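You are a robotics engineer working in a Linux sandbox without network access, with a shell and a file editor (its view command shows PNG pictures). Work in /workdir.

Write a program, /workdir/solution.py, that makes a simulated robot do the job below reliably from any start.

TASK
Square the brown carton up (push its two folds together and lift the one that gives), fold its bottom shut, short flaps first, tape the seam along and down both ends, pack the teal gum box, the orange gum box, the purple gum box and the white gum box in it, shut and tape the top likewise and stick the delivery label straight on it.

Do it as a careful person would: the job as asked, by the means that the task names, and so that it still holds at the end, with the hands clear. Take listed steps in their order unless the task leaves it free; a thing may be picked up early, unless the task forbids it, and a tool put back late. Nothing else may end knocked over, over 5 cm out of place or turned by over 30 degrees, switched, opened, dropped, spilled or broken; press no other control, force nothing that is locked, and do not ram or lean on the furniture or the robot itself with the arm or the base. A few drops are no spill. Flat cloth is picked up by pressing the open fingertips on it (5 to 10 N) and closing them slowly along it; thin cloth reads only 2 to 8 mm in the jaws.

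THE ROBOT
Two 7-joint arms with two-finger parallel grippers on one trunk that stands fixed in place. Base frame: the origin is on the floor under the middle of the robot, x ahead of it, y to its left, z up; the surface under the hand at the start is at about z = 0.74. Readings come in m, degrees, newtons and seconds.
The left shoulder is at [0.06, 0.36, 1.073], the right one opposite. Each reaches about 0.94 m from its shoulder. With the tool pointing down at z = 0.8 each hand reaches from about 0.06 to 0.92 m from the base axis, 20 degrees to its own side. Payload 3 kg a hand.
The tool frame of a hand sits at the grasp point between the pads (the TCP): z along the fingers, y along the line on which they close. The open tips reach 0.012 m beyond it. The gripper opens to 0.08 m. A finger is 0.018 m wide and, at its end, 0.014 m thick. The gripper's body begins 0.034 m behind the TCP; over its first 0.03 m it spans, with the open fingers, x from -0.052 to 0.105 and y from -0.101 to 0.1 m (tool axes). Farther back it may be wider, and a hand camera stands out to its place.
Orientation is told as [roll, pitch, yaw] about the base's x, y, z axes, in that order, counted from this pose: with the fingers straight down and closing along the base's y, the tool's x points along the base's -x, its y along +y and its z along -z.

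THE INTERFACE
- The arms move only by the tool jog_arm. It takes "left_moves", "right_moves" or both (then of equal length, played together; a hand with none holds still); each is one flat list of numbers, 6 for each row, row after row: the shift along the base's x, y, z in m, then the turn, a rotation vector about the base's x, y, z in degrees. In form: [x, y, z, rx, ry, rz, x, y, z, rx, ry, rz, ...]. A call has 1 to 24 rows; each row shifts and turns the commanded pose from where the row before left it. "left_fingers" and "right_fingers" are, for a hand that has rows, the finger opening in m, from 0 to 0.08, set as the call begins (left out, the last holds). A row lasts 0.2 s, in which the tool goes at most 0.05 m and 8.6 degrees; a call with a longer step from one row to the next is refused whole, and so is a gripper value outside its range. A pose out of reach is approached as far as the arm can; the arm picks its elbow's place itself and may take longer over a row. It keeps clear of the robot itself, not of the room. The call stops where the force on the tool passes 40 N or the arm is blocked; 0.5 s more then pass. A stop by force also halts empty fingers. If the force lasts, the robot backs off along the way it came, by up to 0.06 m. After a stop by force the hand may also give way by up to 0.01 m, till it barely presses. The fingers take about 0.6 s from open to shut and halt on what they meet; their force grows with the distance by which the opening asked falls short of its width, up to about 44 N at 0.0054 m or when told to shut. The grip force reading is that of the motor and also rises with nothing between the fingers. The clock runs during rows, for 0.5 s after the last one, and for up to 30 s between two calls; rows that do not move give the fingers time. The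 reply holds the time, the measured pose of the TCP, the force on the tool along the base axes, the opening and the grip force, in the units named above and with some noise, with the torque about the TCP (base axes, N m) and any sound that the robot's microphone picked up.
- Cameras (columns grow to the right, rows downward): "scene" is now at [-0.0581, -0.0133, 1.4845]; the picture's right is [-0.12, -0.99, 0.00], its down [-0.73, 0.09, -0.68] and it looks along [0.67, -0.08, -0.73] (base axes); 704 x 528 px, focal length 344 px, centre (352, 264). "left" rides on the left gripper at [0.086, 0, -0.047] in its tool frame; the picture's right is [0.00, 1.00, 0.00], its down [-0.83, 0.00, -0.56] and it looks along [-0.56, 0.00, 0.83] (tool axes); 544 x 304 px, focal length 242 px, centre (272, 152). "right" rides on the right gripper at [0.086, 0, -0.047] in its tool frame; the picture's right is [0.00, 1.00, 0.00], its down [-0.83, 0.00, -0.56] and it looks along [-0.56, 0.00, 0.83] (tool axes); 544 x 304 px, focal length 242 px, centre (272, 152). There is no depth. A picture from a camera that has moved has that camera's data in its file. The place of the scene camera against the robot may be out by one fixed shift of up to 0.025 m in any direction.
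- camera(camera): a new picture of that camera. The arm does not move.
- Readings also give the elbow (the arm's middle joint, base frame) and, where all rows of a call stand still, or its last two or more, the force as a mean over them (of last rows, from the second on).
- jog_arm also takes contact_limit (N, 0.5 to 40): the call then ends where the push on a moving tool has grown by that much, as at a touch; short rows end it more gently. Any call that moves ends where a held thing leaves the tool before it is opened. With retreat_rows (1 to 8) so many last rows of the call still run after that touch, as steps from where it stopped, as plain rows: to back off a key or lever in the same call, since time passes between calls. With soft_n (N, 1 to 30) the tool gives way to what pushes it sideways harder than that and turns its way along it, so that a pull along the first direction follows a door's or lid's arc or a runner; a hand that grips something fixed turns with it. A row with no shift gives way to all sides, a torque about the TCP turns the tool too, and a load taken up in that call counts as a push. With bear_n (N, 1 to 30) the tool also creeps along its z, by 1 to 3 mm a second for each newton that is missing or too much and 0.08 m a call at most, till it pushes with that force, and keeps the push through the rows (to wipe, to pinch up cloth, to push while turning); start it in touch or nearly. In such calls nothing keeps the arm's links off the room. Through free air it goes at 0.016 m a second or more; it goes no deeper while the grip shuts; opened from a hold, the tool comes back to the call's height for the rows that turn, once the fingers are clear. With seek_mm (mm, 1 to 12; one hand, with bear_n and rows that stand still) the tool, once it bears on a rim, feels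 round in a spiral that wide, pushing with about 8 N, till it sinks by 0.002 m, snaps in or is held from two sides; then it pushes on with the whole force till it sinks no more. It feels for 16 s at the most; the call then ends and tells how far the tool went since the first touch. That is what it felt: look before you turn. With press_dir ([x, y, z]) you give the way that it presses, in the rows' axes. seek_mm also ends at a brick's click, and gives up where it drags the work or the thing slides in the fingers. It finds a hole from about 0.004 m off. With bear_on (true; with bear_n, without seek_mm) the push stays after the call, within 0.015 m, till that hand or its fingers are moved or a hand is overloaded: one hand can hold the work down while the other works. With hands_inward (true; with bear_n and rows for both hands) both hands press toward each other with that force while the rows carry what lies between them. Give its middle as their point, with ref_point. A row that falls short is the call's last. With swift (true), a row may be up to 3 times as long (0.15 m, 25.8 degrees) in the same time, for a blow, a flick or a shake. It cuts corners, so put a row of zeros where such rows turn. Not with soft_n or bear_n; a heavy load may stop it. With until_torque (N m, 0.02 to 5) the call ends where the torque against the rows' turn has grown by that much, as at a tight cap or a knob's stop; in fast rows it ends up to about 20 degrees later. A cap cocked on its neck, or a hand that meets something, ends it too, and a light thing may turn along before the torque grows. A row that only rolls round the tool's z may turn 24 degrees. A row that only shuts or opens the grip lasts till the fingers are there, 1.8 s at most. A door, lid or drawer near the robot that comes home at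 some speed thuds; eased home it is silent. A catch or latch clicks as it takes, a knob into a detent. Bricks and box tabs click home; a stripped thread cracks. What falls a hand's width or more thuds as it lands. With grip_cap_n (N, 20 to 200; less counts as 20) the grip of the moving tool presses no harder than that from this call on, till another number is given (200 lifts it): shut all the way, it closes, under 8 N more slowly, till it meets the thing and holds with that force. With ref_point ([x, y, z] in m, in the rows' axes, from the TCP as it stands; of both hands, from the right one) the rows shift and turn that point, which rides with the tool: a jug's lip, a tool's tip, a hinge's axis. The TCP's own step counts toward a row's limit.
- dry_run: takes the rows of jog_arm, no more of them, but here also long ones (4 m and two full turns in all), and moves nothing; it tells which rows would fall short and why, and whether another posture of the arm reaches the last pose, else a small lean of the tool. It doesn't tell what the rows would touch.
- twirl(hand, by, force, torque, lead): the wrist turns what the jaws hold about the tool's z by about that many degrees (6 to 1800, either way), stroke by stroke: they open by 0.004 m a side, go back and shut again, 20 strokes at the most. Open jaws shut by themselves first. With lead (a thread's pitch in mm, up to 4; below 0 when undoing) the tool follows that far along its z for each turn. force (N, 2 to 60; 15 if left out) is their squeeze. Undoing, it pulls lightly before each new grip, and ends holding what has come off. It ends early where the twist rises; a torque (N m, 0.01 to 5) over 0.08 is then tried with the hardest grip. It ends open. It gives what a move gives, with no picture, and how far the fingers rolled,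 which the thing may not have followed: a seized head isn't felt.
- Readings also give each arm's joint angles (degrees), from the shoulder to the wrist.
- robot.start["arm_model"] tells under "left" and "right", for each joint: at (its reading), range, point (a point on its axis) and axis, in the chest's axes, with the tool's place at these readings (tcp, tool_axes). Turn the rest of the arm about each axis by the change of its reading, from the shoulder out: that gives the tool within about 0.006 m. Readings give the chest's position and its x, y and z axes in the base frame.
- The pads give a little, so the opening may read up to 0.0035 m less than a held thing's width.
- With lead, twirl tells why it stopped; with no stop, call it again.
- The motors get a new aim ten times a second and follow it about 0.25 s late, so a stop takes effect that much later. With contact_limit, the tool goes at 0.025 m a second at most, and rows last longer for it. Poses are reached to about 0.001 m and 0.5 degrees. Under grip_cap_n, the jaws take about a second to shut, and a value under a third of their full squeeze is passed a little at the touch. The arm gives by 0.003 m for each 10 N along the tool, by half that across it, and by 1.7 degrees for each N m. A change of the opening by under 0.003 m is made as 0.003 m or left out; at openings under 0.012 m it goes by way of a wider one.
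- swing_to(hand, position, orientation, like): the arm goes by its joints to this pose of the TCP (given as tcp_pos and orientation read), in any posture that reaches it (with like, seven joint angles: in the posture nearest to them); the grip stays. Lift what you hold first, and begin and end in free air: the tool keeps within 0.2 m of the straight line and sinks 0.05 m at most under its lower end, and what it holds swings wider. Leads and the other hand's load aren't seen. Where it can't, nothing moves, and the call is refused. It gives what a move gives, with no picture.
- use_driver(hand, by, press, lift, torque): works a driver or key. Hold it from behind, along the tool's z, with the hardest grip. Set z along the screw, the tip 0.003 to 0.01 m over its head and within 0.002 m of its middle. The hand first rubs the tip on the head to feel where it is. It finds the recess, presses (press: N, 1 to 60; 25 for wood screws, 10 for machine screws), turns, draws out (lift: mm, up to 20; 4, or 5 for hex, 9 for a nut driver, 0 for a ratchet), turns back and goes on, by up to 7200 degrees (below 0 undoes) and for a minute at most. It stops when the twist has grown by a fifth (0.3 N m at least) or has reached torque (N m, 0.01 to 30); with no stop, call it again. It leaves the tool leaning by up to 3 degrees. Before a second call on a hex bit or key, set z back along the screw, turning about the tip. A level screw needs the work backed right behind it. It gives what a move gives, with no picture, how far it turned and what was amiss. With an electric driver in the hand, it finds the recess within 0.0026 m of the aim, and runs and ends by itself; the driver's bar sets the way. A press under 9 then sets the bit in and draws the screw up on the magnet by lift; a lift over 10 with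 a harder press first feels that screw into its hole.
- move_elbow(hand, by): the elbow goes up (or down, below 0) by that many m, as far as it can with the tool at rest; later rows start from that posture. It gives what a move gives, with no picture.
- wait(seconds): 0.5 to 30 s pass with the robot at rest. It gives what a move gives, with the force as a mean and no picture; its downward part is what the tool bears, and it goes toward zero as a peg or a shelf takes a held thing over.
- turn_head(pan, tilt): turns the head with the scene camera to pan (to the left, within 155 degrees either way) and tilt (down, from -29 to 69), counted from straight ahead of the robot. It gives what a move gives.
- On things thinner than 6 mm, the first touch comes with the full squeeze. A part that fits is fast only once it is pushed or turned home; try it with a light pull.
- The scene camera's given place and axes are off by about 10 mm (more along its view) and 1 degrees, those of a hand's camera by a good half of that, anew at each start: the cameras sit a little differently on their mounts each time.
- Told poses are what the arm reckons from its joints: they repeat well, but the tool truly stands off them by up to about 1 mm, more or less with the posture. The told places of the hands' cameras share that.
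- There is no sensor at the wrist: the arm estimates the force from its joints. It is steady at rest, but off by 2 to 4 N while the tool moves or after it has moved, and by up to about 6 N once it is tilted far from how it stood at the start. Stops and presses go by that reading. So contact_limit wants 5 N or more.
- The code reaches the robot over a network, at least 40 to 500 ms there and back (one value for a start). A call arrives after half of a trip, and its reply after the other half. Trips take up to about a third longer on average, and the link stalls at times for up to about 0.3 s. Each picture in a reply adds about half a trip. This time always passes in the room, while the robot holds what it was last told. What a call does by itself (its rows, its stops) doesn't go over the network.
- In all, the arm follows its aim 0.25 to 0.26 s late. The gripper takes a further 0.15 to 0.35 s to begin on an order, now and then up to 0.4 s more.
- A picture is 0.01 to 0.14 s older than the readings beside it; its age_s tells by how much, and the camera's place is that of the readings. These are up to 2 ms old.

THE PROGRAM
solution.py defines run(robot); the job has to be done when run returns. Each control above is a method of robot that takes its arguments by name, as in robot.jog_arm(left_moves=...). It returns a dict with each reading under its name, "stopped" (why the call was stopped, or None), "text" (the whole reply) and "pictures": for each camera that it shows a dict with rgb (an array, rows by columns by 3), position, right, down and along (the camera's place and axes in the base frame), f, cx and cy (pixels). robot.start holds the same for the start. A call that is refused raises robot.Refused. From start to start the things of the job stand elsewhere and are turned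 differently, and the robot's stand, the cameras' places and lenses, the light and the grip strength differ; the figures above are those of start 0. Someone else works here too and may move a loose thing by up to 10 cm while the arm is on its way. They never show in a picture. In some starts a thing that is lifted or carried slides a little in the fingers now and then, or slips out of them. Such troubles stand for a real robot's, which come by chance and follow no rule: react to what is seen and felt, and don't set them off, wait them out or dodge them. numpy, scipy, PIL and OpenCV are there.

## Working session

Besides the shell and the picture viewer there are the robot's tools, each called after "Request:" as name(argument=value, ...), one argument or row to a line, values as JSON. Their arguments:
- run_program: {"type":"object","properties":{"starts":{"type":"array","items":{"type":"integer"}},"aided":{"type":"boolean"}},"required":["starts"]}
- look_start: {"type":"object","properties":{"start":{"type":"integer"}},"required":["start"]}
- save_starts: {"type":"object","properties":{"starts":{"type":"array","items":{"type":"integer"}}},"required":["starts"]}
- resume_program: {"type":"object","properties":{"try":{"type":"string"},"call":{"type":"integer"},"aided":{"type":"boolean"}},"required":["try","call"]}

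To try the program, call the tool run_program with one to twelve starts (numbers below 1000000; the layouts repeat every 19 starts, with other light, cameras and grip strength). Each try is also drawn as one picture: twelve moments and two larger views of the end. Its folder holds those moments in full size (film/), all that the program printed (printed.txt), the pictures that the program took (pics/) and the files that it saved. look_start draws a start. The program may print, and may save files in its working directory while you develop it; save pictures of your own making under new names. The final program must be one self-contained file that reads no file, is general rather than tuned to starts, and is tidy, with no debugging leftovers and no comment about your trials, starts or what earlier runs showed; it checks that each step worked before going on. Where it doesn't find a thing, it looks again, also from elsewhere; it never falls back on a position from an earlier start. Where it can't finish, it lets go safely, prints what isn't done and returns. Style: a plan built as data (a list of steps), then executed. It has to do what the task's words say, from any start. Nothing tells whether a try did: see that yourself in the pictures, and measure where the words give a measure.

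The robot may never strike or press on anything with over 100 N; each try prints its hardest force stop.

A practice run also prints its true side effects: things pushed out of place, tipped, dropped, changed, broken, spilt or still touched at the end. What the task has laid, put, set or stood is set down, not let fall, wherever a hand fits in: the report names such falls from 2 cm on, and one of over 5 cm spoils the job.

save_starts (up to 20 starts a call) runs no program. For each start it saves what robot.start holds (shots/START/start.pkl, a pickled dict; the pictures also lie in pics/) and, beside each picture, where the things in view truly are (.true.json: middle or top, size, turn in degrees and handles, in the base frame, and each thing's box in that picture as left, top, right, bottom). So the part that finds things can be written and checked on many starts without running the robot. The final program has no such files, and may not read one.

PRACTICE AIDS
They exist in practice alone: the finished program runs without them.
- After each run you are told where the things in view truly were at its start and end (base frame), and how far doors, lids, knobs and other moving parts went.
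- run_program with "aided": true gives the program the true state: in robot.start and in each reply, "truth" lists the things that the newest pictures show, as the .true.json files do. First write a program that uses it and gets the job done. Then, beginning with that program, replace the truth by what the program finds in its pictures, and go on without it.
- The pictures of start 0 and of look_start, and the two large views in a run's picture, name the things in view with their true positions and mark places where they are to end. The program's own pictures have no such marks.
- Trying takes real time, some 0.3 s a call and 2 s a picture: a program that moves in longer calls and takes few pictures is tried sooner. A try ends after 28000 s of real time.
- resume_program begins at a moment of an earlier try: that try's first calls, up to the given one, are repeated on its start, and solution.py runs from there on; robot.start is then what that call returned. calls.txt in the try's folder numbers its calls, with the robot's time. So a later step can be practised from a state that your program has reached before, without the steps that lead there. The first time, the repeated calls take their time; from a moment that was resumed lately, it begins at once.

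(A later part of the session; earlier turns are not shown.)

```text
truly, at the start (base frame, m): brown carton middle [0.613, 0.023, 0.742], turned -119.0 degrees; teal gum box middle [0.517, 0.207, 0.758], turned 47.0 degrees; brown carton inside top [0.577, 0.043, 0.806], turned -119.0 degrees; orange gum box middle [0.694, 0.181, 0.758], turned -90.0 degrees; purple gum box middle [0.793, 0.099, 0.758], turned 126.0 degrees; white gum box middle [0.677, 0.281, 0.758], turned 6.0 degrees; delivery label middle [0.876, 0.168, 0.815], turned -82.0 degrees; brown carton back top flap middle [0.622, -0.125, 0.75], turned to 0.0 degrees (shut 90.0, open 0.0); brown carton back wall middle [0.552, -0.086, 0.75], turned to 178.0 degrees (shut 90.0, open 0.0); brown carton front top flap middle [0.683, -0.017, 0.742], turned to 0.0 degrees (shut 90.0, open 0.0); brown carton left top flap middle [0.696, 0.014, 0.748], turned to 0.0 degrees (shut 90.0, open 0.0); brown carton left wall middle [0.629, 0.051, 0.748], turned to 2.0 degrees (shut 90.0, open 0.0); brown carton back bottom flap middle [0.482, -0.047, 0.75], turned to 0.0 degrees (shut 90.0, open 0.0); brown carton front bottom flap middle [0.544, 0.062, 0.742], turned to 0.0 degrees (shut 90.0, open 0.0); brown carton left bottom flap middle [0.563, 0.089, 0.748], turned to 0.0 degrees (shut 90.0, open 0.0); carton leaflet middle [0.95, -0.194, 0.873], turned -91.0 degrees
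truly, at the end (base frame, m): brown carton middle [0.513, -0.034, 0.79], turned 5.0 degrees; delivery label middle [0.52, -0.063, 0.84], turned -84.0 degrees; brown carton left top flap middle [0.458, -0.102, 0.834], turned to 89.8 degrees (shut 90.0, open 0.0); brown carton back top flap middle [0.529, -0.129, 0.838], turned to 90.1 degrees (shut 90.0, open 0.0); brown carton front top flap middle [0.516, -0.065, 0.838], turned to 90.2 degrees (shut 90.0, open 0.0); brown carton left wall middle [0.426, -0.107, 0.79], turned to 86.9 degrees (shut 90.0, open 0.0); brown carton right top flap middle [0.587, -0.093, 0.834], turned to 89.8 degrees (shut 90.0, open 0.0); brown carton back wall middle [0.532, -0.161, 0.79], turned to 93.1 degrees (shut 90.0, open 0.0); brown carton right wall middle [0.619, -0.088, 0.79], turned to 86.9 degrees (shut 90.0, open 0.0)
truly, parts that move: brown carton back top flap turns from 90 (shut) to 0 (open) degrees: 0 at the start, -97.7 to 90.4 on the way, 90.1 at the end; brown carton back wall turns from 90 (shut) to 0 (open) degrees: 178 at the start, 45 to 178 on the way, 93.1 at the end; brown carton front top flap turns from 90 (shut) to 0 (open) degrees: 0 at the start, -96.9 to 90.4 on the way, 90.2 at the end; brown carton left top flap turns from 90 (shut) to 0 (open) degrees: 0 at the start, 0 to 98.1 on the way, 89.8 at the end; brown carton left wall turns from 90 (shut) to 0 (open) degrees: 2 at the start, 2 to 135 on the way, 86.9 at the end; brown carton back bottom flap turns from 90 (shut) to 0 (open) degrees: 0 at the start, 0 to 90.4 on the way, 90 at the end; brown carton front bottom flap turns from 90 (shut) to 0 (open) degrees: 0 at the start, -1.2 to 90.4 on the way, 90 at the end; brown carton left bottom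 flap turns from 90 (shut) to 0 (open) degrees: 0 at the start, 0 to 149.8 on the way, 89.6 at the end
The carton is packed, taped and labelled.

start 25: the program ran to its end; ended at 1114 s after 472 calls; force stops 0; side effects: none; picture: runs/056_start25/film.png
truly, at the start (base frame, m): brown carton middle [0.704, -0.144, 0.742], turned -103.0 degrees; teal gum box middle [0.708, 0.083, 0.758], turned 81.0 degrees; brown carton inside top [0.663, -0.135, 0.806], turned -103.0 degrees; orange gum box middle [0.496, 0.069, 0.758], turned -84.0 degrees; purple gum box middle [0.712, 0.01, 0.758], turned -98.0 degrees; white gum box middle [0.639, 0.164, 0.758], turned -178.0 degrees; delivery label middle [0.814, 0.112, 0.815], turned -88.0 degrees; white lead middle [0.641, 0.28, 0.743]; brown carton back bottom flap middle [0.597, -0.247, 0.75], turned to 0.0 degrees (shut 90.0, open 0.0); white plug middle [0.759, 0.232, 0.746], turned -90.0 degrees; brown carton back wall middle [0.675, -0.266, 0.75], turned to 178.0 degrees (shut 90.0, open 0.0); white plug middle [0.759, 0.328, 0.746], turned -90.0 degrees; brown carton front bottom flap middle [0.626, -0.126, 0.742], turned to 0.0 degrees (shut 90.0, open 0.0); green plug middle [0.76, 0.392, 0.746], turned -90.0 degrees; brown carton left bottom flap middle [0.637, -0.095, 0.748], turned to 0.0 degrees (shut 90.0, open 0.0); brown carton back top flap middle [0.753, -0.284, 0.75], turned to 0.0 degrees (shut 90.0, open 0.0)
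truly, at the end (base frame, m): brown carton middle [0.509, -0.034, 0.79], turned 5.0 degrees; delivery label middle [0.516, -0.063, 0.84], turned -84.0 degrees; brown carton left top flap middle [0.453, -0.101, 0.834], turned to 89.8 degrees (shut 90.0, open 0.0); brown carton back top flap middle [0.523, -0.129, 0.838], turned to 90.1 degrees (shut 90.0, open 0.0); brown carton front top flap middle [0.511, -0.065, 0.838], turned to 90.2 degrees (shut 90.0, open 0.0); brown carton left wall middle [0.421, -0.106, 0.79], turned to 87.0 degrees (shut 90.0, open 0.0); brown carton back wall middle [0.526, -0.161, 0.79], turned to 93.0 degrees (shut 90.0, open 0.0); brown carton right wall middle [0.614, -0.089, 0.79], turned to 87.0 degrees (shut 90.0, open 0.0)
truly, parts that move: brown carton back bottom flap turns from 90 (shut) to 0 (open) degrees: 0 at the start, 0 to 90.4 on the way, 90 at the end; brown carton back wall turns from 90 (shut) to 0 (open) degrees: 178 at the start, 45 to 178 on the way, 93 at the end; brown carton front bottom flap turns from 90 (shut) to 0 (open) degrees: 0 at the start, -1.2 to 90.4 on the way, 90 at the end; brown carton left bottom flap turns from 90 (shut) to 0 (open) degrees: 0 at the start, 0 to 150.4 on the way, 89.6 at the end; brown carton back top flap turns from 90 (shut) to 0 (open) degrees: 0 at the start, -97.6 to 90.4 on the way, 90.1 at the end; brown carton left wall turns from 90 (shut) to 0 (open) degrees: 2 at the start, 2 to 135 on the way, 87 at the end; brown carton right bottom flap turns from 90 (shut) to 0 (open) degrees: -0 at the start, -0 to 150.8 on the way, 89.7 at the end; brown carton right wall turns from 90 (shut) to 0 (open) degrees: 2 at the start, 2 to 90.9 on the way, 87 at the end
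The carton is packed, taped and labelled.

start 26: the program ran to its end; ended at 986 s after 510 calls; force stops 0; side effects: none; picture: runs/056_start26/film.png
truly, at the start (base frame, m): brown carton middle [0.758, -0.235, 0.742], turned -96.0 degrees; teal gum box middle [0.571, -0.01, 0.758], turned 108.0 degrees; brown carton inside top [0.716, -0.231, 0.806], turned -96.0 degrees; orange gum box middle [0.714, 0.061, 0.758], turned -96.0 degrees; purple gum box middle [0.68, -0.017, 0.758], turned -100.0 degrees; white gum box middle [0.815, -0.075, 0.758], turned 12.0 degrees; delivery label middle [0.877, -0.003, 0.815], turned -89.0 degrees; white lead middle [0.691, 0.23, 0.743]; white plug middle [0.809, 0.182, 0.746], turned -90.0 degrees; brown carton back bottom flap middle [0.666, -0.351, 0.75], turned to 0.0 degrees (shut 90.0, open 0.0); brown carton front bottom flap middle [0.679, -0.227, 0.742], turned to 0.0 degrees (shut 90.0, open 0.0); white plug middle [0.809, 0.278, 0.746], turned -90.0 degrees; brown carton left bottom flap middle [0.686, -0.195, 0.748], turned to 0.0 degrees (shut 90.0, open 0.0); brown carton back wall middle [0.745, -0.36, 0.75], turned to 178.0 degrees (shut 90.0, open 0.0); label feeder middle [0.92, -0.003, 0.777], turned -89.0 degrees; red tape gun middle [0.663, -0.548, 0.769], turned -6.0 degrees
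truly, at the end (base frame, m): brown carton middle [0.511, -0.136, 0.79], turned 5.0 degrees; delivery label middle [0.522, -0.138, 0.84], turned 5.0 degrees; brown carton left top flap middle [0.455, -0.204, 0.834], turned to 89.8 degrees (shut 90.0, open 0.0); brown carton front top flap middle [0.514, -0.168, 0.838], turned to 90.2 degrees (shut 90.0, open 0.0); brown carton back top flap middle [0.526, -0.232, 0.838], turned to 90.0 degrees (shut 90.0, open 0.0); brown carton right top flap middle [0.585, -0.196, 0.834], turned to 89.8 degrees (shut 90.0, open 0.0); brown carton left wall middle [0.423, -0.208, 0.79], turned to 86.9 degrees (shut 90.0, open 0.0); brown carton back wall middle [0.528, -0.263, 0.79], turned to 93.1 degrees (shut 90.0, open 0.0); brown carton right wall middle [0.616, -0.192, 0.79], turned to 86.9 degrees (shut 90.0, open 0.0)
truly, parts that move: brown carton back bottom flap turns from 90 (shut) to 0 (open) degrees: 0 at the start, 0 to 90.4 on the way, 90 at the end; brown carton front bottom flap turns from 90 (shut) to 0 (open) degrees: 0 at the start, -1.3 to 90.4 on the way, 90 at the end; brown carton left bottom flap turns from 90 (shut) to 0 (open) degrees: 0 at the start, 0 to 150.9 on the way, 89.6 at the end; brown carton back wall turns from 90 (shut) to 0 (open) degrees: 178 at the start, 45 to 178 on the way, 93.1 at the end; brown carton left wall turns from 90 (shut) to 0 (open) degrees: 2 at the start, 2 to 135 on the way, 86.9 at the end; brown carton back top flap turns from 90 (shut) to 0 (open) degrees: 0 at the start, -97.3 to 90.4 on the way, 90 at the end; brown carton right bottom flap turns from 90 (shut) to 0 (open) degrees: -0 at the start, -0 to 149.3 on the way, 89.7 at the end; brown carton left top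 flap turns from 90 (shut) to 0 (open) degrees: 0 at the start, 0 to 97.4 on the way, 89.8 at the end
stick the label on: the label is not to be seen
The carton is packed, taped and labelled.

start 34: the program ran to its end; ended at 1135 s after 527 calls; force stops 1, the hardest at 40 N; side effects: none; picture: runs/056_start34/film.png
truly, at the start (base frame, m): brown carton middle [0.537, -0.194, 0.742], turned -132.0 degrees; teal gum box middle [0.627, 0.038, 0.758], turned -77.0 degrees; brown carton inside top [0.506, -0.166, 0.806], turned -132.0 degrees; orange gum box middle [0.447, 0.019, 0.758], turned -176.0 degrees; purple gum box middle [0.721, -0.07, 0.758], turned -13.0 degrees; white gum box middle [0.684, 0.129, 0.758], turned -41.0 degrees; delivery label middle [0.758, 0.084, 0.815], turned -91.0 degrees; brown carton left top flap middle [0.615, -0.221, 0.748], turned to 0.0 degrees (shut 90.0, open 0.0); brown carton front top flap middle [0.596, -0.248, 0.742], turned to 0.0 degrees (shut 90.0, open 0.0); white lead middle [0.591, 0.28, 0.743]; brown carton back top flap middle [0.513, -0.341, 0.75], turned to 0.0 degrees (shut 90.0, open 0.0); brown carton left wall middle [0.559, -0.17, 0.748], turned to 2.0 degrees (shut 90.0, open 0.0); red tape gun middle [0.57, -0.492, 0.769], turned 1.0 degrees; brown carton back wall middle [0.453, -0.287, 0.75], turned to 178.0 degrees (shut 90.0, open 0.0); carton leaflet middle [0.892, -0.309, 0.873], turned -87.0 degrees; white plug middle [0.709, 0.232, 0.746], turned -90.0 degrees
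truly, at the end (base frame, m): brown carton middle [0.512, -0.05, 0.79], turned 5.0 degrees; delivery label middle [0.519, -0.081, 0.84], turned -84.0 degrees; brown carton left top flap middle [0.456, -0.118, 0.834], turned to 89.9 degrees (shut 90.0, open 0.0); brown carton back top flap middle [0.526, -0.146, 0.838], turned to 90.1 degrees (shut 90.0, open 0.0); brown carton front top flap middle [0.515, -0.082, 0.838], turned to 90.2 degrees (shut 90.0, open 0.0); brown carton right top flap middle [0.585, -0.109, 0.834], turned to 89.9 degrees (shut 90.0, open 0.0); brown carton left wall middle [0.424, -0.123, 0.79], turned to 87.1 degrees (shut 90.0, open 0.0); brown carton back wall middle [0.529, -0.177, 0.79], turned to 92.9 degrees (shut 90.0, open 0.0); brown carton right wall middle [0.617, -0.105, 0.79], turned to 87.1 degrees (shut 90.0, open 0.0); white lead middle [0.591, 0.28, 0.743]
truly, parts that move: brown carton left top flap turns from 90 (shut) to 0 (open) degrees: 0 at the start, 0 to 96.8 on the way, 89.9 at the end; brown carton front top flap turns from 90 (shut) to 0 (open) degrees: 0 at the start, -97.3 to 90.4 on the way, 90.2 at the end; brown carton back top flap turns from 90 (shut) to 0 (open) degrees: 0 at the start, -96 to 90.4 on the way, 90.1 at the end; brown carton left wall turns from 90 (shut) to 0 (open) degrees: 2 at the start, 2 to 135 on the way, 87.1 at the end; brown carton back wall turns from 90 (shut) to 0 (open) degrees: 178 at the start, 45 to 178 on the way, 92.9 at the end; brown carton left bottom flap turns from 90 (shut) to 0 (open) degrees: 0 at the start, 0 to 151.6 on the way, 89.6 at the end; brown carton front bottom flap turns from 90 (shut) to 0 (open) degrees: 0 at the start, -1.2 to 90.4 on the way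, 90 at the end; brown carton back bottom flap turns from 90 (shut) to 0 (open) degrees: 0 at the start, 0 to 90.4 on the way, 90 at the end
set the gum boxes aside: the grip is not as wide as it should be
set the gum boxes aside: the teal gum box was not where it should be
tape the bottom: stopped in row 5 (right hand): the held thing left the tool; the commanded pose is now the measured one
The carton is packed, taped and labelled.

start 35: the program ran to its end; ended at 1672 s after 760 calls; force stops 1, the hardest at 40 N; side effects: none; picture: runs/056_start35/film.png
truly, at the start (base frame, m): brown carton middle [0.63, -0.23, 0.742], turned -131.0 degrees; teal gum box middle [0.632, -0.036, 0.758], turned 142.0 degrees; brown carton inside top [0.599, -0.202, 0.806], turned -131.0 degrees; orange gum box middle [0.473, -0.06, 0.758], turned -27.0 degrees; purple gum box middle [0.784, -0.092, 0.758], turned 39.0 degrees; white gum box middle [0.63, 0.096, 0.758], turned 113.0 degrees; delivery label middle [0.771, 0.043, 0.815], turned -91.0 degrees; brown carton back top flap middle [0.609, -0.377, 0.75], turned to 0.0 degrees (shut 90.0, open 0.0); brown carton back wall middle [0.548, -0.324, 0.75], turned to 178.0 degrees (shut 90.0, open 0.0); brown carton back bottom flap middle [0.488, -0.272, 0.75], turned to 0.0 degrees (shut 90.0, open 0.0); brown carton front top flap middle [0.691, -0.282, 0.742], turned to 0.0 degrees (shut 90.0, open 0.0); brown carton left top flap middle [0.709, -0.255, 0.748], turned to 0.0 degrees (shut 90.0, open 0.0); red tape gun middle [0.66, -0.544, 0.769], turned -4.0 degrees; brown carton left wall middle [0.652, -0.205, 0.748], turned to 2.0 degrees (shut 90.0, open 0.0); brown carton front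 bottom flap middle [0.57, -0.177, 0.742], turned to 0.0 degrees (shut 90.0, open 0.0); brown carton left bottom flap middle [0.594, -0.155, 0.748], turned to 0.0 degrees (shut 90.0, open 0.0)
truly, at the end (base frame, m): brown carton middle [0.515, -0.09, 0.79], turned 5.0 degrees; delivery label middle [0.519, -0.119, 0.84], turned -86.0 degrees; brown carton left top flap middle [0.458, -0.157, 0.834], turned to 89.8 degrees (shut 90.0, open 0.0); brown carton front top flap middle [0.517, -0.121, 0.838], turned to 90.2 degrees (shut 90.0, open 0.0); brown carton back top flap middle [0.529, -0.185, 0.838], turned to 90.1 degrees (shut 90.0, open 0.0); brown carton right top flap middle [0.588, -0.149, 0.834], turned to 89.8 degrees (shut 90.0, open 0.0); brown carton left wall middle [0.427, -0.162, 0.79], turned to 87.0 degrees (shut 90.0, open 0.0); brown carton back wall middle [0.532, -0.217, 0.79], turned to 93.0 degrees (shut 90.0, open 0.0); brown carton right wall middle [0.62, -0.145, 0.79], turned to 87.0 degrees (shut 90.0, open 0.0)
truly, parts that move: brown carton back top flap turns from 90 (shut) to 0 (open) degrees: 0 at the start, -97.1 to 90.5 on the way, 90.1 at the end; brown carton back wall turns from 90 (shut) to 0 (open) degrees: 178 at the start, 45 to 178 on the way, 93 at the end; brown carton back bottom flap turns from 90 (shut) to 0 (open) degrees: 0 at the start, 0 to 90.4 on the way, 90 at the end; brown carton front top flap turns from 90 (shut) to 0 (open) degrees: 0 at the start, -98 to 90.4 on the way, 90.2 at the end; brown carton left top flap turns from 90 (shut) to 0 (open) degrees: 0 at the start, 0 to 99 on the way, 89.8 at the end; brown carton left wall turns from 90 (shut) to 0 (open) degrees: 2 at the start, 2 to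 135 on the way, 87 at the end; brown carton front bottom flap turns from 90 (shut) to 0 (open) degrees: 0 at the start, -1.3 to 90.4 on the way, 90 at the end; brown carton left bottom flap turns from 90 (shut) to 0 (open) degrees: 0 at the start, 0 to 150.2 on the way, 89.6 at the end
set the gum boxes aside: stopped in row 3 (right hand): the held thing left the tool; the commanded pose is now the measured one
tape the top: stopped in row 13 (right hand): the held thing left the tool; the commanded pose is now the measured one
tape the top: the fingers met something on the way down
tape the top: the fingers met something on the way down
tape the top: stopped in row 4 (right hand): the held thing left the tool; the commanded pose is now the measured one
tape the top: stopped in row 1 (right hand): the held thing left the tool; the commanded pose is now the measured one
The carton is packed, taped and labelled.

start 37: the program ran to its end; ended at 1070 s after 516 calls; force stops 0; side effects: none; picture: runs/056_start37/film.png
truly, at the start (base frame, m): brown carton middle [0.66, -0.2, 0.742], turned -89.0 degrees; teal gum box middle [0.751, 0.148, 0.758], turned 80.0 degrees; brown carton inside top [0.618, -0.201, 0.806], turned -89.0 degrees; orange gum box middle [0.617, 0.149, 0.758], turned 44.0 degrees; purple gum box middle [0.609, 0.054, 0.758], turned 10.0 degrees; white gum box middle [0.477, -0.003, 0.758], turned -16.0 degrees; delivery label middle [0.735, 0.013, 0.815], turned -83.0 degrees; brown carton back bottom flap middle [0.583, -0.327, 0.75], turned to 0.0 degrees (shut 90.0, open 0.0); brown carton front bottom flap middle [0.58, -0.202, 0.742], turned to 0.0 degrees (shut 90.0, open 0.0); brown carton left bottom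 flap middle [0.583, -0.17, 0.748], turned to 0.0 degrees (shut 90.0, open 0.0); brown carton back wall middle [0.663, -0.325, 0.75], turned to 178.0 degrees (shut 90.0, open 0.0); brown carton left wall middle [0.659, -0.168, 0.748], turned to 2.0 degrees (shut 90.0, open 0.0); white lead middle [0.641, 0.28, 0.743]; brown carton back top flap middle [0.743, -0.323, 0.75], turned to 0.0 degrees (shut 90.0, open 0.0); brown carton front top flap middle [0.74, -0.198, 0.742], turned to 0.0 degrees (shut 90.0, open 0.0); brown carton left top flap middle [0.735, -0.166, 0.748], turned to 0.0 degrees (shut 90.0, open 0.0)
truly, at the end (base frame, m): brown carton middle [0.514, -0.121, 0.79], turned 5.0 degrees; delivery label middle [0.52, -0.152, 0.84], turned -85.0 degrees; brown carton left top flap middle [0.458, -0.189, 0.834], turned to 89.8 degrees (shut 90.0, open 0.0); brown carton front top flap middle [0.517, -0.153, 0.838], turned to 90.2 degrees (shut 90.0, open 0.0); brown carton back top flap middle [0.529, -0.217, 0.838], turned to 90.1 degrees (shut 90.0, open 0.0); brown carton right top flap middle [0.588, -0.18, 0.834], turned to 89.8 degrees (shut 90.0, open 0.0); brown carton left wall middle [0.427, -0.193, 0.79], turned to 86.9 degrees (shut 90.0, open 0.0); brown carton back wall middle [0.532, -0.248, 0.79], turned to 93.1 degrees (shut 90.0, open 0.0); brown carton right wall middle [0.62, -0.176, 0.79], turned to 86.9 degrees (shut 90.0, open 0.0)
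truly, parts that move: brown carton back bottom flap turns from 90 (shut) to 0 (open) degrees: 0 at the start, 0 to 90.4 on the way, 90 at the end; brown carton front bottom flap turns from 90 (shut) to 0 (open) degrees: 0 at the start, -1.3 to 90.4 on the way, 90 at the end; brown carton left bottom flap turns from 90 (shut) to 0 (open) degrees: 0 at the start, 0 to 150.4 on the way, 89.6 at the end; brown carton back wall turns from 90 (shut) to 0 (open) degrees: 178 at the start, 45 to 178 on the way, 93.1 at the end; brown carton left wall turns from 90 (shut) to 0 (open) degrees: 2 at the start, 2 to 135 on the way, 86.9 at the end; brown carton back top flap turns from 90 (shut) to 0 (open) degrees: 0 at the start, -95.9 to 90.4 on the way, 90.1 at the end; brown carton front top flap turns from 90 (shut) to 0 (open) degrees: 0 at the start, -96.8 to 90.4 on the way, 90.2 at the end; brown carton left top flap turns from 90 (shut) to 0 (open) degrees: 0 at the start, 0 to 96.1 on the way, 89.8 at the end
set the gum boxes aside: stopped in row 10 (left hand): the held thing left the tool; the commanded pose is now the measured one
set the gum boxes aside: the orange gum box was not where it should be
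The carton is packed, taped and labelled.
```

```bash
cd /workdir/dev
./S 056 170 | grep -v "END" | head -150
```

```text
21:23:22
## 056_start17
207|441    TAPE [100,100,100,100,100]
401|856    TAPE [100,100,100,100,100]
## 056_start21
20|47 TROUBLE stopped in row 3 (left hand): the held thing left the tool
172|374 TROUBLE stopped in row 6 (right hand): the held thing left the tool
200|424    DROP handle [735. -57. 825.] [-96. -28.  -8.] [[0.741,-0.058,0.833]] -165.0 62
234|489    DROP handle [733. -70. 818.] [-98. -18.   8.] [[0.742,-0.067,0.826]] -168.0 90
267|555    DROP handle [ 732. -100.  781.] [-92.   4.  38.] [[0.746,-0.096,0.772]] -172.0 90
300|623    DROP handle [ 689. -164.  770.] [-93.  -7.  36.] [[0.69,-0.156,0.772]] -179.0 90
351|743 TROUBLE stopped in row 6 (right hand): the held thing left the tool
444|920    TAPE [99,100,100,100,100]
631|1326 TROUBLE stopped in row 6 (right hand): the force on the tool passed its limit at 40 N (the readings are from after the stop)
638|1337    TAPE [92,99,86,100,100]
656|1365   ! right hand out of reach,approached as far as the arm can: row 5 (row 5: the arm would meet the robot's body; short by 0.023 m and 0.0 degrees)
656|1365 TROUBLE a pose is out of reach
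681|1404   ! right hand out of reach,approached as far as the arm can: row 5 (row 5: the arm would meet the robot's body; short by 0.031 m and 0.0 degrees)
681|1404 TROUBLE a pose is out of reach
700|1433   ! right hand out of reach,approached as far as the arm can: row 5 (row 5: the arm would meet the robot's body; short by 0.032 m and 0.0 degrees)
700|1433 TROUBLE a pose is out of reach
719|1462   ! right hand out of reach,approached as far as the arm can: row 4 (row 4: the arm would meet the robot's body; short by 0.007 m and 0.0 degrees)
719|1462 TROUBLE a pose is out of reach
744|1498   ! right hand out of reach,approached as far as the arm can: row 5 (row 5: the arm would meet the robot's body; short by 0.029 m and 0.0 degrees)
744|1498 TROUBLE a pose is out of reach
763|1528   ! right hand out of reach,approached as far as the arm can: row 5 (row 5: the arm would meet the robot's body; short by 0.021 m and 0.0 degrees)
763|1528 TROUBLE a pose is out of reach
## 056_start22
213|484    TAPE [100,100,100,100,100]
404|918    TAPE [94,100,97,100,100]
## 056_start23
55|109   ! left hand out of reach,approached as far as the arm can: row 1 (row 1: the arm would meet the robot's body; short by 0.029 m and 0.0 degrees)
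55|109 TROUBLE a pose is out of reach
56|110   ! left hand out of reach,approached as far as the arm can: row 1 (row 1: the arm would meet the robot's body; short by 0.005 m and 0.0 degrees)
228|460    TAPE [100,100,100,100,100]
273|555 TROUBLE the grip is not as wide as it should be
300|595 TROUBLE the teal gum box was not where it should be
471|940    TAPE [97,100,100,100,100]
## 056_start24
206|459    TAPE [100,100,100,100,100]
397|886    TAPE [98,100,100,100,100]
## 056_start25
210|502    TAPE [100,100,100,100,100]
405|973    TAPE [98,100,100,100,100]
## 056_start26
214|432    TAPE [100,100,100,100,100]
409|822    TAPE [97,100,93,100,100]
508|986 TROUBLE the label is not to be seen
## 056_start28
63|142 TROUBLE stopped in row 7 (left hand): the held thing left the tool
77|174 TROUBLE the white gum box was not where it should be
231|529    TAPE [100,100,100,100,100]
424|970    TAPE [100,100,100,100,100]
## 056_start30
211|496    TAPE [100,100,100,100,100]
399|932   ! right hand out of reach,approached as far as the arm can: row 8 (row 8: the arm would meet the other arm; short by 0.005 m and 2.0 degrees)
415|964    TAPE [96,100,96,100,100]
## 056_start34
20|50 TROUBLE the grip is not as wide as it should be
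33|77 TROUBLE the teal gum box was not where it should be
235|522 TROUBLE stopped in row 5 (right hand): the held thing left the tool
243|535    TAPE [100,100,100,100,100]
456|1001    TAPE [90,100,100,100,100]
## 056_start35
63|138 TROUBLE stopped in row 3 (right hand): the held thing left the tool
221|501    TAPE [100,100,100,100,100]
380|870 TROUBLE stopped in row 13 (right hand): the held thing left the tool
391|896    sight sealed 0.28 [527.9,1.4,4.5] top shut 0.19  sealed* 0.28 [527.8,1.4,4.5] top shut* 0.19  sealed* 0.27 [454.7,-2.3,93.7] top shut* 0.27 
394|900    TAPE [47,32,41,100,100]
417|946    DROP handle [567. -14. 854.] [-97.  23.  -6.] [[0.573,-0.013,0.869]] 166.0 0
421|957 TROUBLE the fingers met something on the way down
430|982    sight sealed 0.26 [526.3,1.3,4.7] top shut 0.20  sealed* 0.26 [526.3,1.3,4.7] top shut* 0.20  sealed* 0.27 [454.9,-2.7,93.3] top shut* 0.26 
433|986    TAPE [50,28,40,100,100]
458|1035    DROP handle [565. -13. 855.] [-98.  18.  -8.] [[0.573,-0.013,0.869]] 166.0 0
462|1047 TROUBLE the fingers met something on the way down
471|1078    sight sealed 0.26 [526.5,0.6,4.7] top shut 0.18  sealed* 0.26 [526.5,0.7,4.3] top shut* 0.19  sealed* 0.27 [454.7,-3.0,93.6] top shut* 0.27 
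474|1083    TAPE [50,29,42,100,100]
498|1131    DROP handle [568. -14. 855.] [-97.  23. -10.] [[0.573,-0.013,0.869]] 166.0 0
506|1156 TROUBLE stopped in row 4 (right hand): the held thing left the tool
513|1167    TAPE [50,100,100,100,0]
597|1343 TROUBLE stopped in row 1 (right hand): the held thing left the tool
605|1356    TAPE [49,100,100,100,0]
690|1537    TAPE [90,100,100,100,100]
## 056_start37
21|50 TROUBLE stopped in row 10 (left hand): the held thing left the tool
38|79 TROUBLE the orange gum box was not where it should be
253|524    TAPE [93,100,100,100,100]
445|939    TAPE [83,100,99,100,100]
```

```bash
cd /workdir/runs; sed -n '/^1[5-7][0-9] /p' 056_start21/trace.txt | cut -c1-190 | tail -22; echo; sed -n '/^3\(4[0-9]\|5[0-2]\) /p' 056_start21/trace.txt | cut -c1-190; echo;  sed -n '/^6\(2[4-9]\|3[0-6]\) /p' 056_start21/trace.txt | cut -c1-190
```

```text
152 325 jog | l [503, 100, 948] F[-2, -1, 0] T[0.0, -0.4, 0.2] w49.9 g0 j6=37 | r [520, -100, 948] F[0, 1, -1] T[-0.0, -0.3, -0.4] w49.9 g0 j6=46
153 329 jog | l [510, 39, 920] F[0, 6, 7] T[-0.0, -0.2, 0.2] w49.9 g0 j6=33 | r [516, -40, 919] F[-3, -4, 8] T[-0.2, -0.2, -0.2] w49.9 g0 j6=41
154 336 wai | l [510, 39, 919] F[0, 5, 6] T[-0.0, -0.2, 0.2] w49.9 g0 j6=33 | r [516, -39, 918] F[-2, -4, 7] T[-0.2, -0.3, -0.2] w49.9 g0 j6=41
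155 338 jog | l [507, 63, 937] F[0, 1, 0] T[-0.0, -0.2, 0.1] w49.9 g0 j6=35 | r [517, -64, 936] F[1, 0, 0] T[0.0, -0.1, -0.2] w49.9 g0 j6=43
156 340 jog | l [508, 63, 1037] F[0, 0, -1] T[-0.2, -0.1, 0.0] w49.9 g0 j6=40 | r [517, -64, 1036] F[1, 0, -1] T[0.0, -0.2, -0.2] w49.9 g0 j6=48
157 343 jog | l [427, 142, 1118] F[-1, 1, -1] T[0.0, -0.2, -0.1] w80.0 g0 j6=66 | r [426, -142, 1118] F[1, 1, 0] T[0.1, 0.1, -0.2] w80.0 g0 j6=66
160 347 jog | l [426, 141, 1118] F[0, 1, 0] T[-0.1, -0.1, -0.0] w60.1 g0 j6=66 | r [536, -582, 1040] F[-1, 0, -1] T[0.1, -0.1, 0.0] w60.1 g0 j6=56
162 350 jog | l [426, 141, 1118] F[0, 0, 1] T[-0.1, -0.2, 0.0] w60.1 g0 j6=66 | r [548, -580, 829] F[-1, 1, 0] T[-0.0, -0.1, -0.1] w60.1 g0 j6=29
163 353 jog | l [426, 141, 1118] F[0, 0, 0] T[-0.1, -0.2, 0.0] w60.1 g0 j6=66 | r [548, -580, 770] F[0, 1, 1] T[-0.1, 0.1, -0.1] w60.1 g0 j6=23
164 355 jog | l [426, 141, 1118] F[0, 0, 0] T[-0.1, -0.2, 0.0] w60.1 g0 j6=66 | r [548, -580, 770] F[0, 0, 2] T[0.0, 0.1, -0.0] w21.8 g21 j6=23
165 360 jog | l [427, 141, 1118] F[0, 1, 1] T[-0.2, -0.2, 0.0] w60.1 g0 j6=66 | r [602, -326, 922] F[2, 1, -5] T[-0.1, -0.2, -0.3] w21.8 g21 j6=94
166 362 jog | l [426, 141, 1118] F[0, 2, 1] T[-0.2, -0.3, 0.0] w60.1 g0 j6=66 | r [609, -357, 928] F[0, 2, -5] T[-0.0, -0.3, -0.5] w21.8 g20 j6=100
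167 362 jog | l [427, 141, 1118] F[0, 1, 1] T[-0.2, -0.3, 0.0] w60.1 g0 j6=66 | r [610, -356, 987] F[0, 0, -5] T[-0.0, -0.4, -0.4] w21.8 g21 j6=101
168 365 jog | l [431, -8, 1032] F[0, 1, 1] T[0.0, -0.2, -0.2] w56.9 g0 j6=47 | r [610, -357, 988] F[-1, 0, -5] T[-0.0, -0.3, -0.5] w21.8 g21 j6=101
169 366 jog | l [431, -7, 971] F[2, 0, 1] T[0.0, 0.0, -0.0] w56.9 g0 j6=38 | r [610, -356, 988] F[0, 1, -4] T[-0.2, -0.3, -0.4] w21.8 g21 j6=101
170 370 jog | l [432, -9, 915] F[-1, -2, 19] T[0.3, -0.2, 0.2] w56.2 g0 j6=30 | r [610, -356, 988] F[-2, 2, -5] T[-0.1, -0.3, -0.6] w21.8 g21 j6=101
171 372 jog | l [432, -8, 915] F[0, -1, 19] T[0.3, -0.2, 0.2] w56.2 g0 j6=30 | r [630, -232, 1059] F[-1, -2, -5] T[-0.1, -0.4, -0.6] w21.8 g21 j6=103
172 374 jog | l [432, -8, 918] F[0, 1, 8] T[0.0, -0.2, -0.0] w57.7 g0 j6=31 | r [656, -111, 1031] F[-1, 0, 0] T[-0.2, -0.6, -0.5] w0.0 g17 j6=92
173 375 jog | l [426, -8, 944] F[0, 1, -1] T[-0.0, -0.2, 0.1] w58.5 g0 j6=34 | r [656, -112, 1031] F[-1, 1, -2] T[-0.1, -0.6, -0.5] w0.0 g16 j6=92
174 376 jog | l [427, -8, 1037] F[1, 1, -1] T[-0.2, -0.2, -0.1] w58.5 g0 j6=47 | r [656, -112, 1031] F[0, -1, 0] T[-0.2, -0.6, -0.5] w0.0 g16 j6=92
175 381 jog | l [427, 142, 1114] F[0, 0, -1] T[-0.0, -0.2, 0.0] w79.6 g0 j6=66 | r [428, -142, 1117] F[-1, 0, -1] T[0.1, -0.2, -0.1] w79.6 g0 j6=67
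178 384 jog | l [485, 135, 1032] F[-1, 0, 0] T[0.0, -0.2, -0.1] w79.6 g0 j6=51 | r [485, -315, 1033] F[-1, 1, 0] T[0.0, -0.1, -0.1] w79.6 g0 j6=53

340 723 swi | l [427, 141, 1118] F[1, 0, 1] T[0.1, -0.1, 0.1] w80.0 g0 j6=66 | r [427, -142, 1118] F[2, 0, 0] T[-0.0, 0.1, 0.0] w80.0 g0 j6=67
341 725 jog | l [485, 135, 1033] F[1, 2, -1] T[-0.3, -0.2, -0.0] w80.0 g0 j6=51 | r [485, -314, 1032] F[-1, 0, 0] T[0.0, -0.1, 0.0] w80.0 g0 j6=53
344 728 jog | l [427, 142, 1118] F[0, 1, -1] T[-0.1, -0.4, 0.1] w80.0 g0 j6=66 | r [427, -142, 1118] F[-1, 1, 0] T[-0.2, -0.1, -0.1] w80.0 g0 j6=67
345 732 jog | l [427, 142, 1118] F[0, 1, -2] T[-0.2, -0.4, 0.2] w60.1 g0 j6=66 | r [510, -257, 1040] F[-2, -1, 2] T[0.2, -0.2, 0.1] w60.1 g0 j6=55
347 734 jog | l [427, 142, 1118] F[-1, 0, -2] T[-0.2, -0.5, 0.2] w60.1 g0 j6=66 | r [517, -266, 829] F[0, -1, 1] T[0.0, 0.1, -0.1] w60.1 g0 j6=22
348 737 jog | l [427, 142, 1118] F[-2, 1, -1] T[-0.2, -0.5, 0.2] w60.1 g0 j6=66 | r [517, -267, 769] F[-2, -1, 0] T[0.1, -0.3, -0.0] w60.1 g0 j6=14
349 740 jog | l [427, 142, 1118] F[-1, 1, -1] T[-0.2, -0.5, 0.2] w60.1 g0 j6=66 | r [517, -267, 769] F[-1, 0, 0] T[0.1, -0.1, 0.0] w21.8 g21 j6=14
350 741 jog | l [427, 141, 1118] F[-1, 0, 0] T[-0.1, -0.3, 0.2] w60.1 g0 j6=67 | r [517, -267, 818] F[0, 0, -3] T[0.1, -0.0, 0.0] w21.8 g21 j6=21
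351 743 jog | l [427, 141, 1118] F[0, 0, 0] T[-0.2, -0.3, 0.2] w60.1 g0 j6=67 | r [532, -420, 819] F[-1, 0, 0] T[0.1, -0.2, -0.1] w0.0 g12 j6=21
352 744 jog | l [427, 142, 1118] F[0, 0, -1] T[-0.2, -0.3, 0.2] w60.1 g0 j6=67 | r [532, -420, 849] F[-2, 2, 0] T[-0.2, -0.3, -0.0] w0.0 g12 j6=26

624 1312 jog | l [585, 5, 852] F[-6, 5, 18] T[0.0, -0.3, 0.0] w61.2 g0 j6=41 | r [295, -15, 972] F[-2, 2, -4] T[-0.3, -0.3, -0.6] w22.2 g21 j6=82
625 1313 jog | l [585, 5, 852] F[-5, 4, 17] T[0.0, -0.3, 0.0] w61.2 g0 j6=41 | r [296, -16, 972] F[-2, -2, -5] T[-0.2, -0.1, -0.5] w22.2 g21 j6=82
626 1316 jog | l [586, 5, 853] F[0, 3, 16] T[0.0, -0.4, -0.1] w61.2 g0 j6=40 | r [298, -16, 932] F[-5, 2, -3] T[-0.4, 0.5, -0.4] w28.5 g21 j6=83
627 1319 jog | l [586, 5, 853] F[0, 3, 15] T[0.0, -0.3, -0.1] w61.2 g0 j6=40 | r [334, -13, 956] F[-6, -1, -2] T[0.1, 0.1, -0.4] w28.5 g21 j6=82
628 1321 jog | l [586, 5, 853] F[0, 3, 16] T[0.0, -0.3, -0.1] w61.2 g0 j6=40 | r [310, -15, 952] F[0, 0, -5] T[0.0, -0.3, -0.6] w25.7 g21 j6=83
629 1322 jog | l [585, 7, 932] F[1, 1, -1] T[-0.2, -0.2, -0.0] w61.2 g0 j6=49 | r [339, -139, 992] F[-2, 0, -6] T[0.1, -0.3, -0.6] w24.2 g21 j6=90
630 1325 jog | l [427, 142, 1117] F[-2, 0, -1] T[0.1, -0.4, 0.1] w61.2 g0 j6=65 | r [529, -240, 1007] F[0, 0, 1] T[-0.3, -0.4, -0.5] w26.9 g21 j6=100
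631 1326 jog | l [427, 142, 1117] F[-1, 2, -1] T[-0.1, -0.3, 0.1] w61.2 g0 j6=65 | r [488, -270, 998] F[0, 1, 0] T[-0.3, -0.2, -0.4] w28.5 g21 j6=84
632 1328 jog | l [427, 142, 1117] F[-1, 2, -1] T[-0.2, -0.2, 0.1] w61.2 g0 j6=65 | r [488, -270, 997] F[1, 1, 0] T[-0.3, -0.2, -0.2] w28.1 g21 j6=84
633 1330 jog | l [427, 142, 1117] F[-1, 2, -1] T[-0.2, -0.2, 0.1] w61.2 g0 j6=65 | r [488, -270, 998] F[-1, 0, 1] T[-0.1, -0.2, -0.6] w40.6 g3 j6=84
634 1331 jog | l [427, 142, 1117] F[-1, 2, -1] T[-0.2, -0.2, 0.1] w61.2 g0 j6=65 | r [491, -296, 1008] F[-2, 0, 0] T[-0.2, -0.0, -0.4] w37.8 g17 j6=87
636 1337 jog | l [658, 49, 1054] F[0, 2, -1] T[-0.4, -0.2, 0.1] w61.2 g0 j6=60 | r [343, -83, 992] F[-1, -1, 0] T[-0.0, -0.2, 0.0] w41.3 g0 j6=34
```

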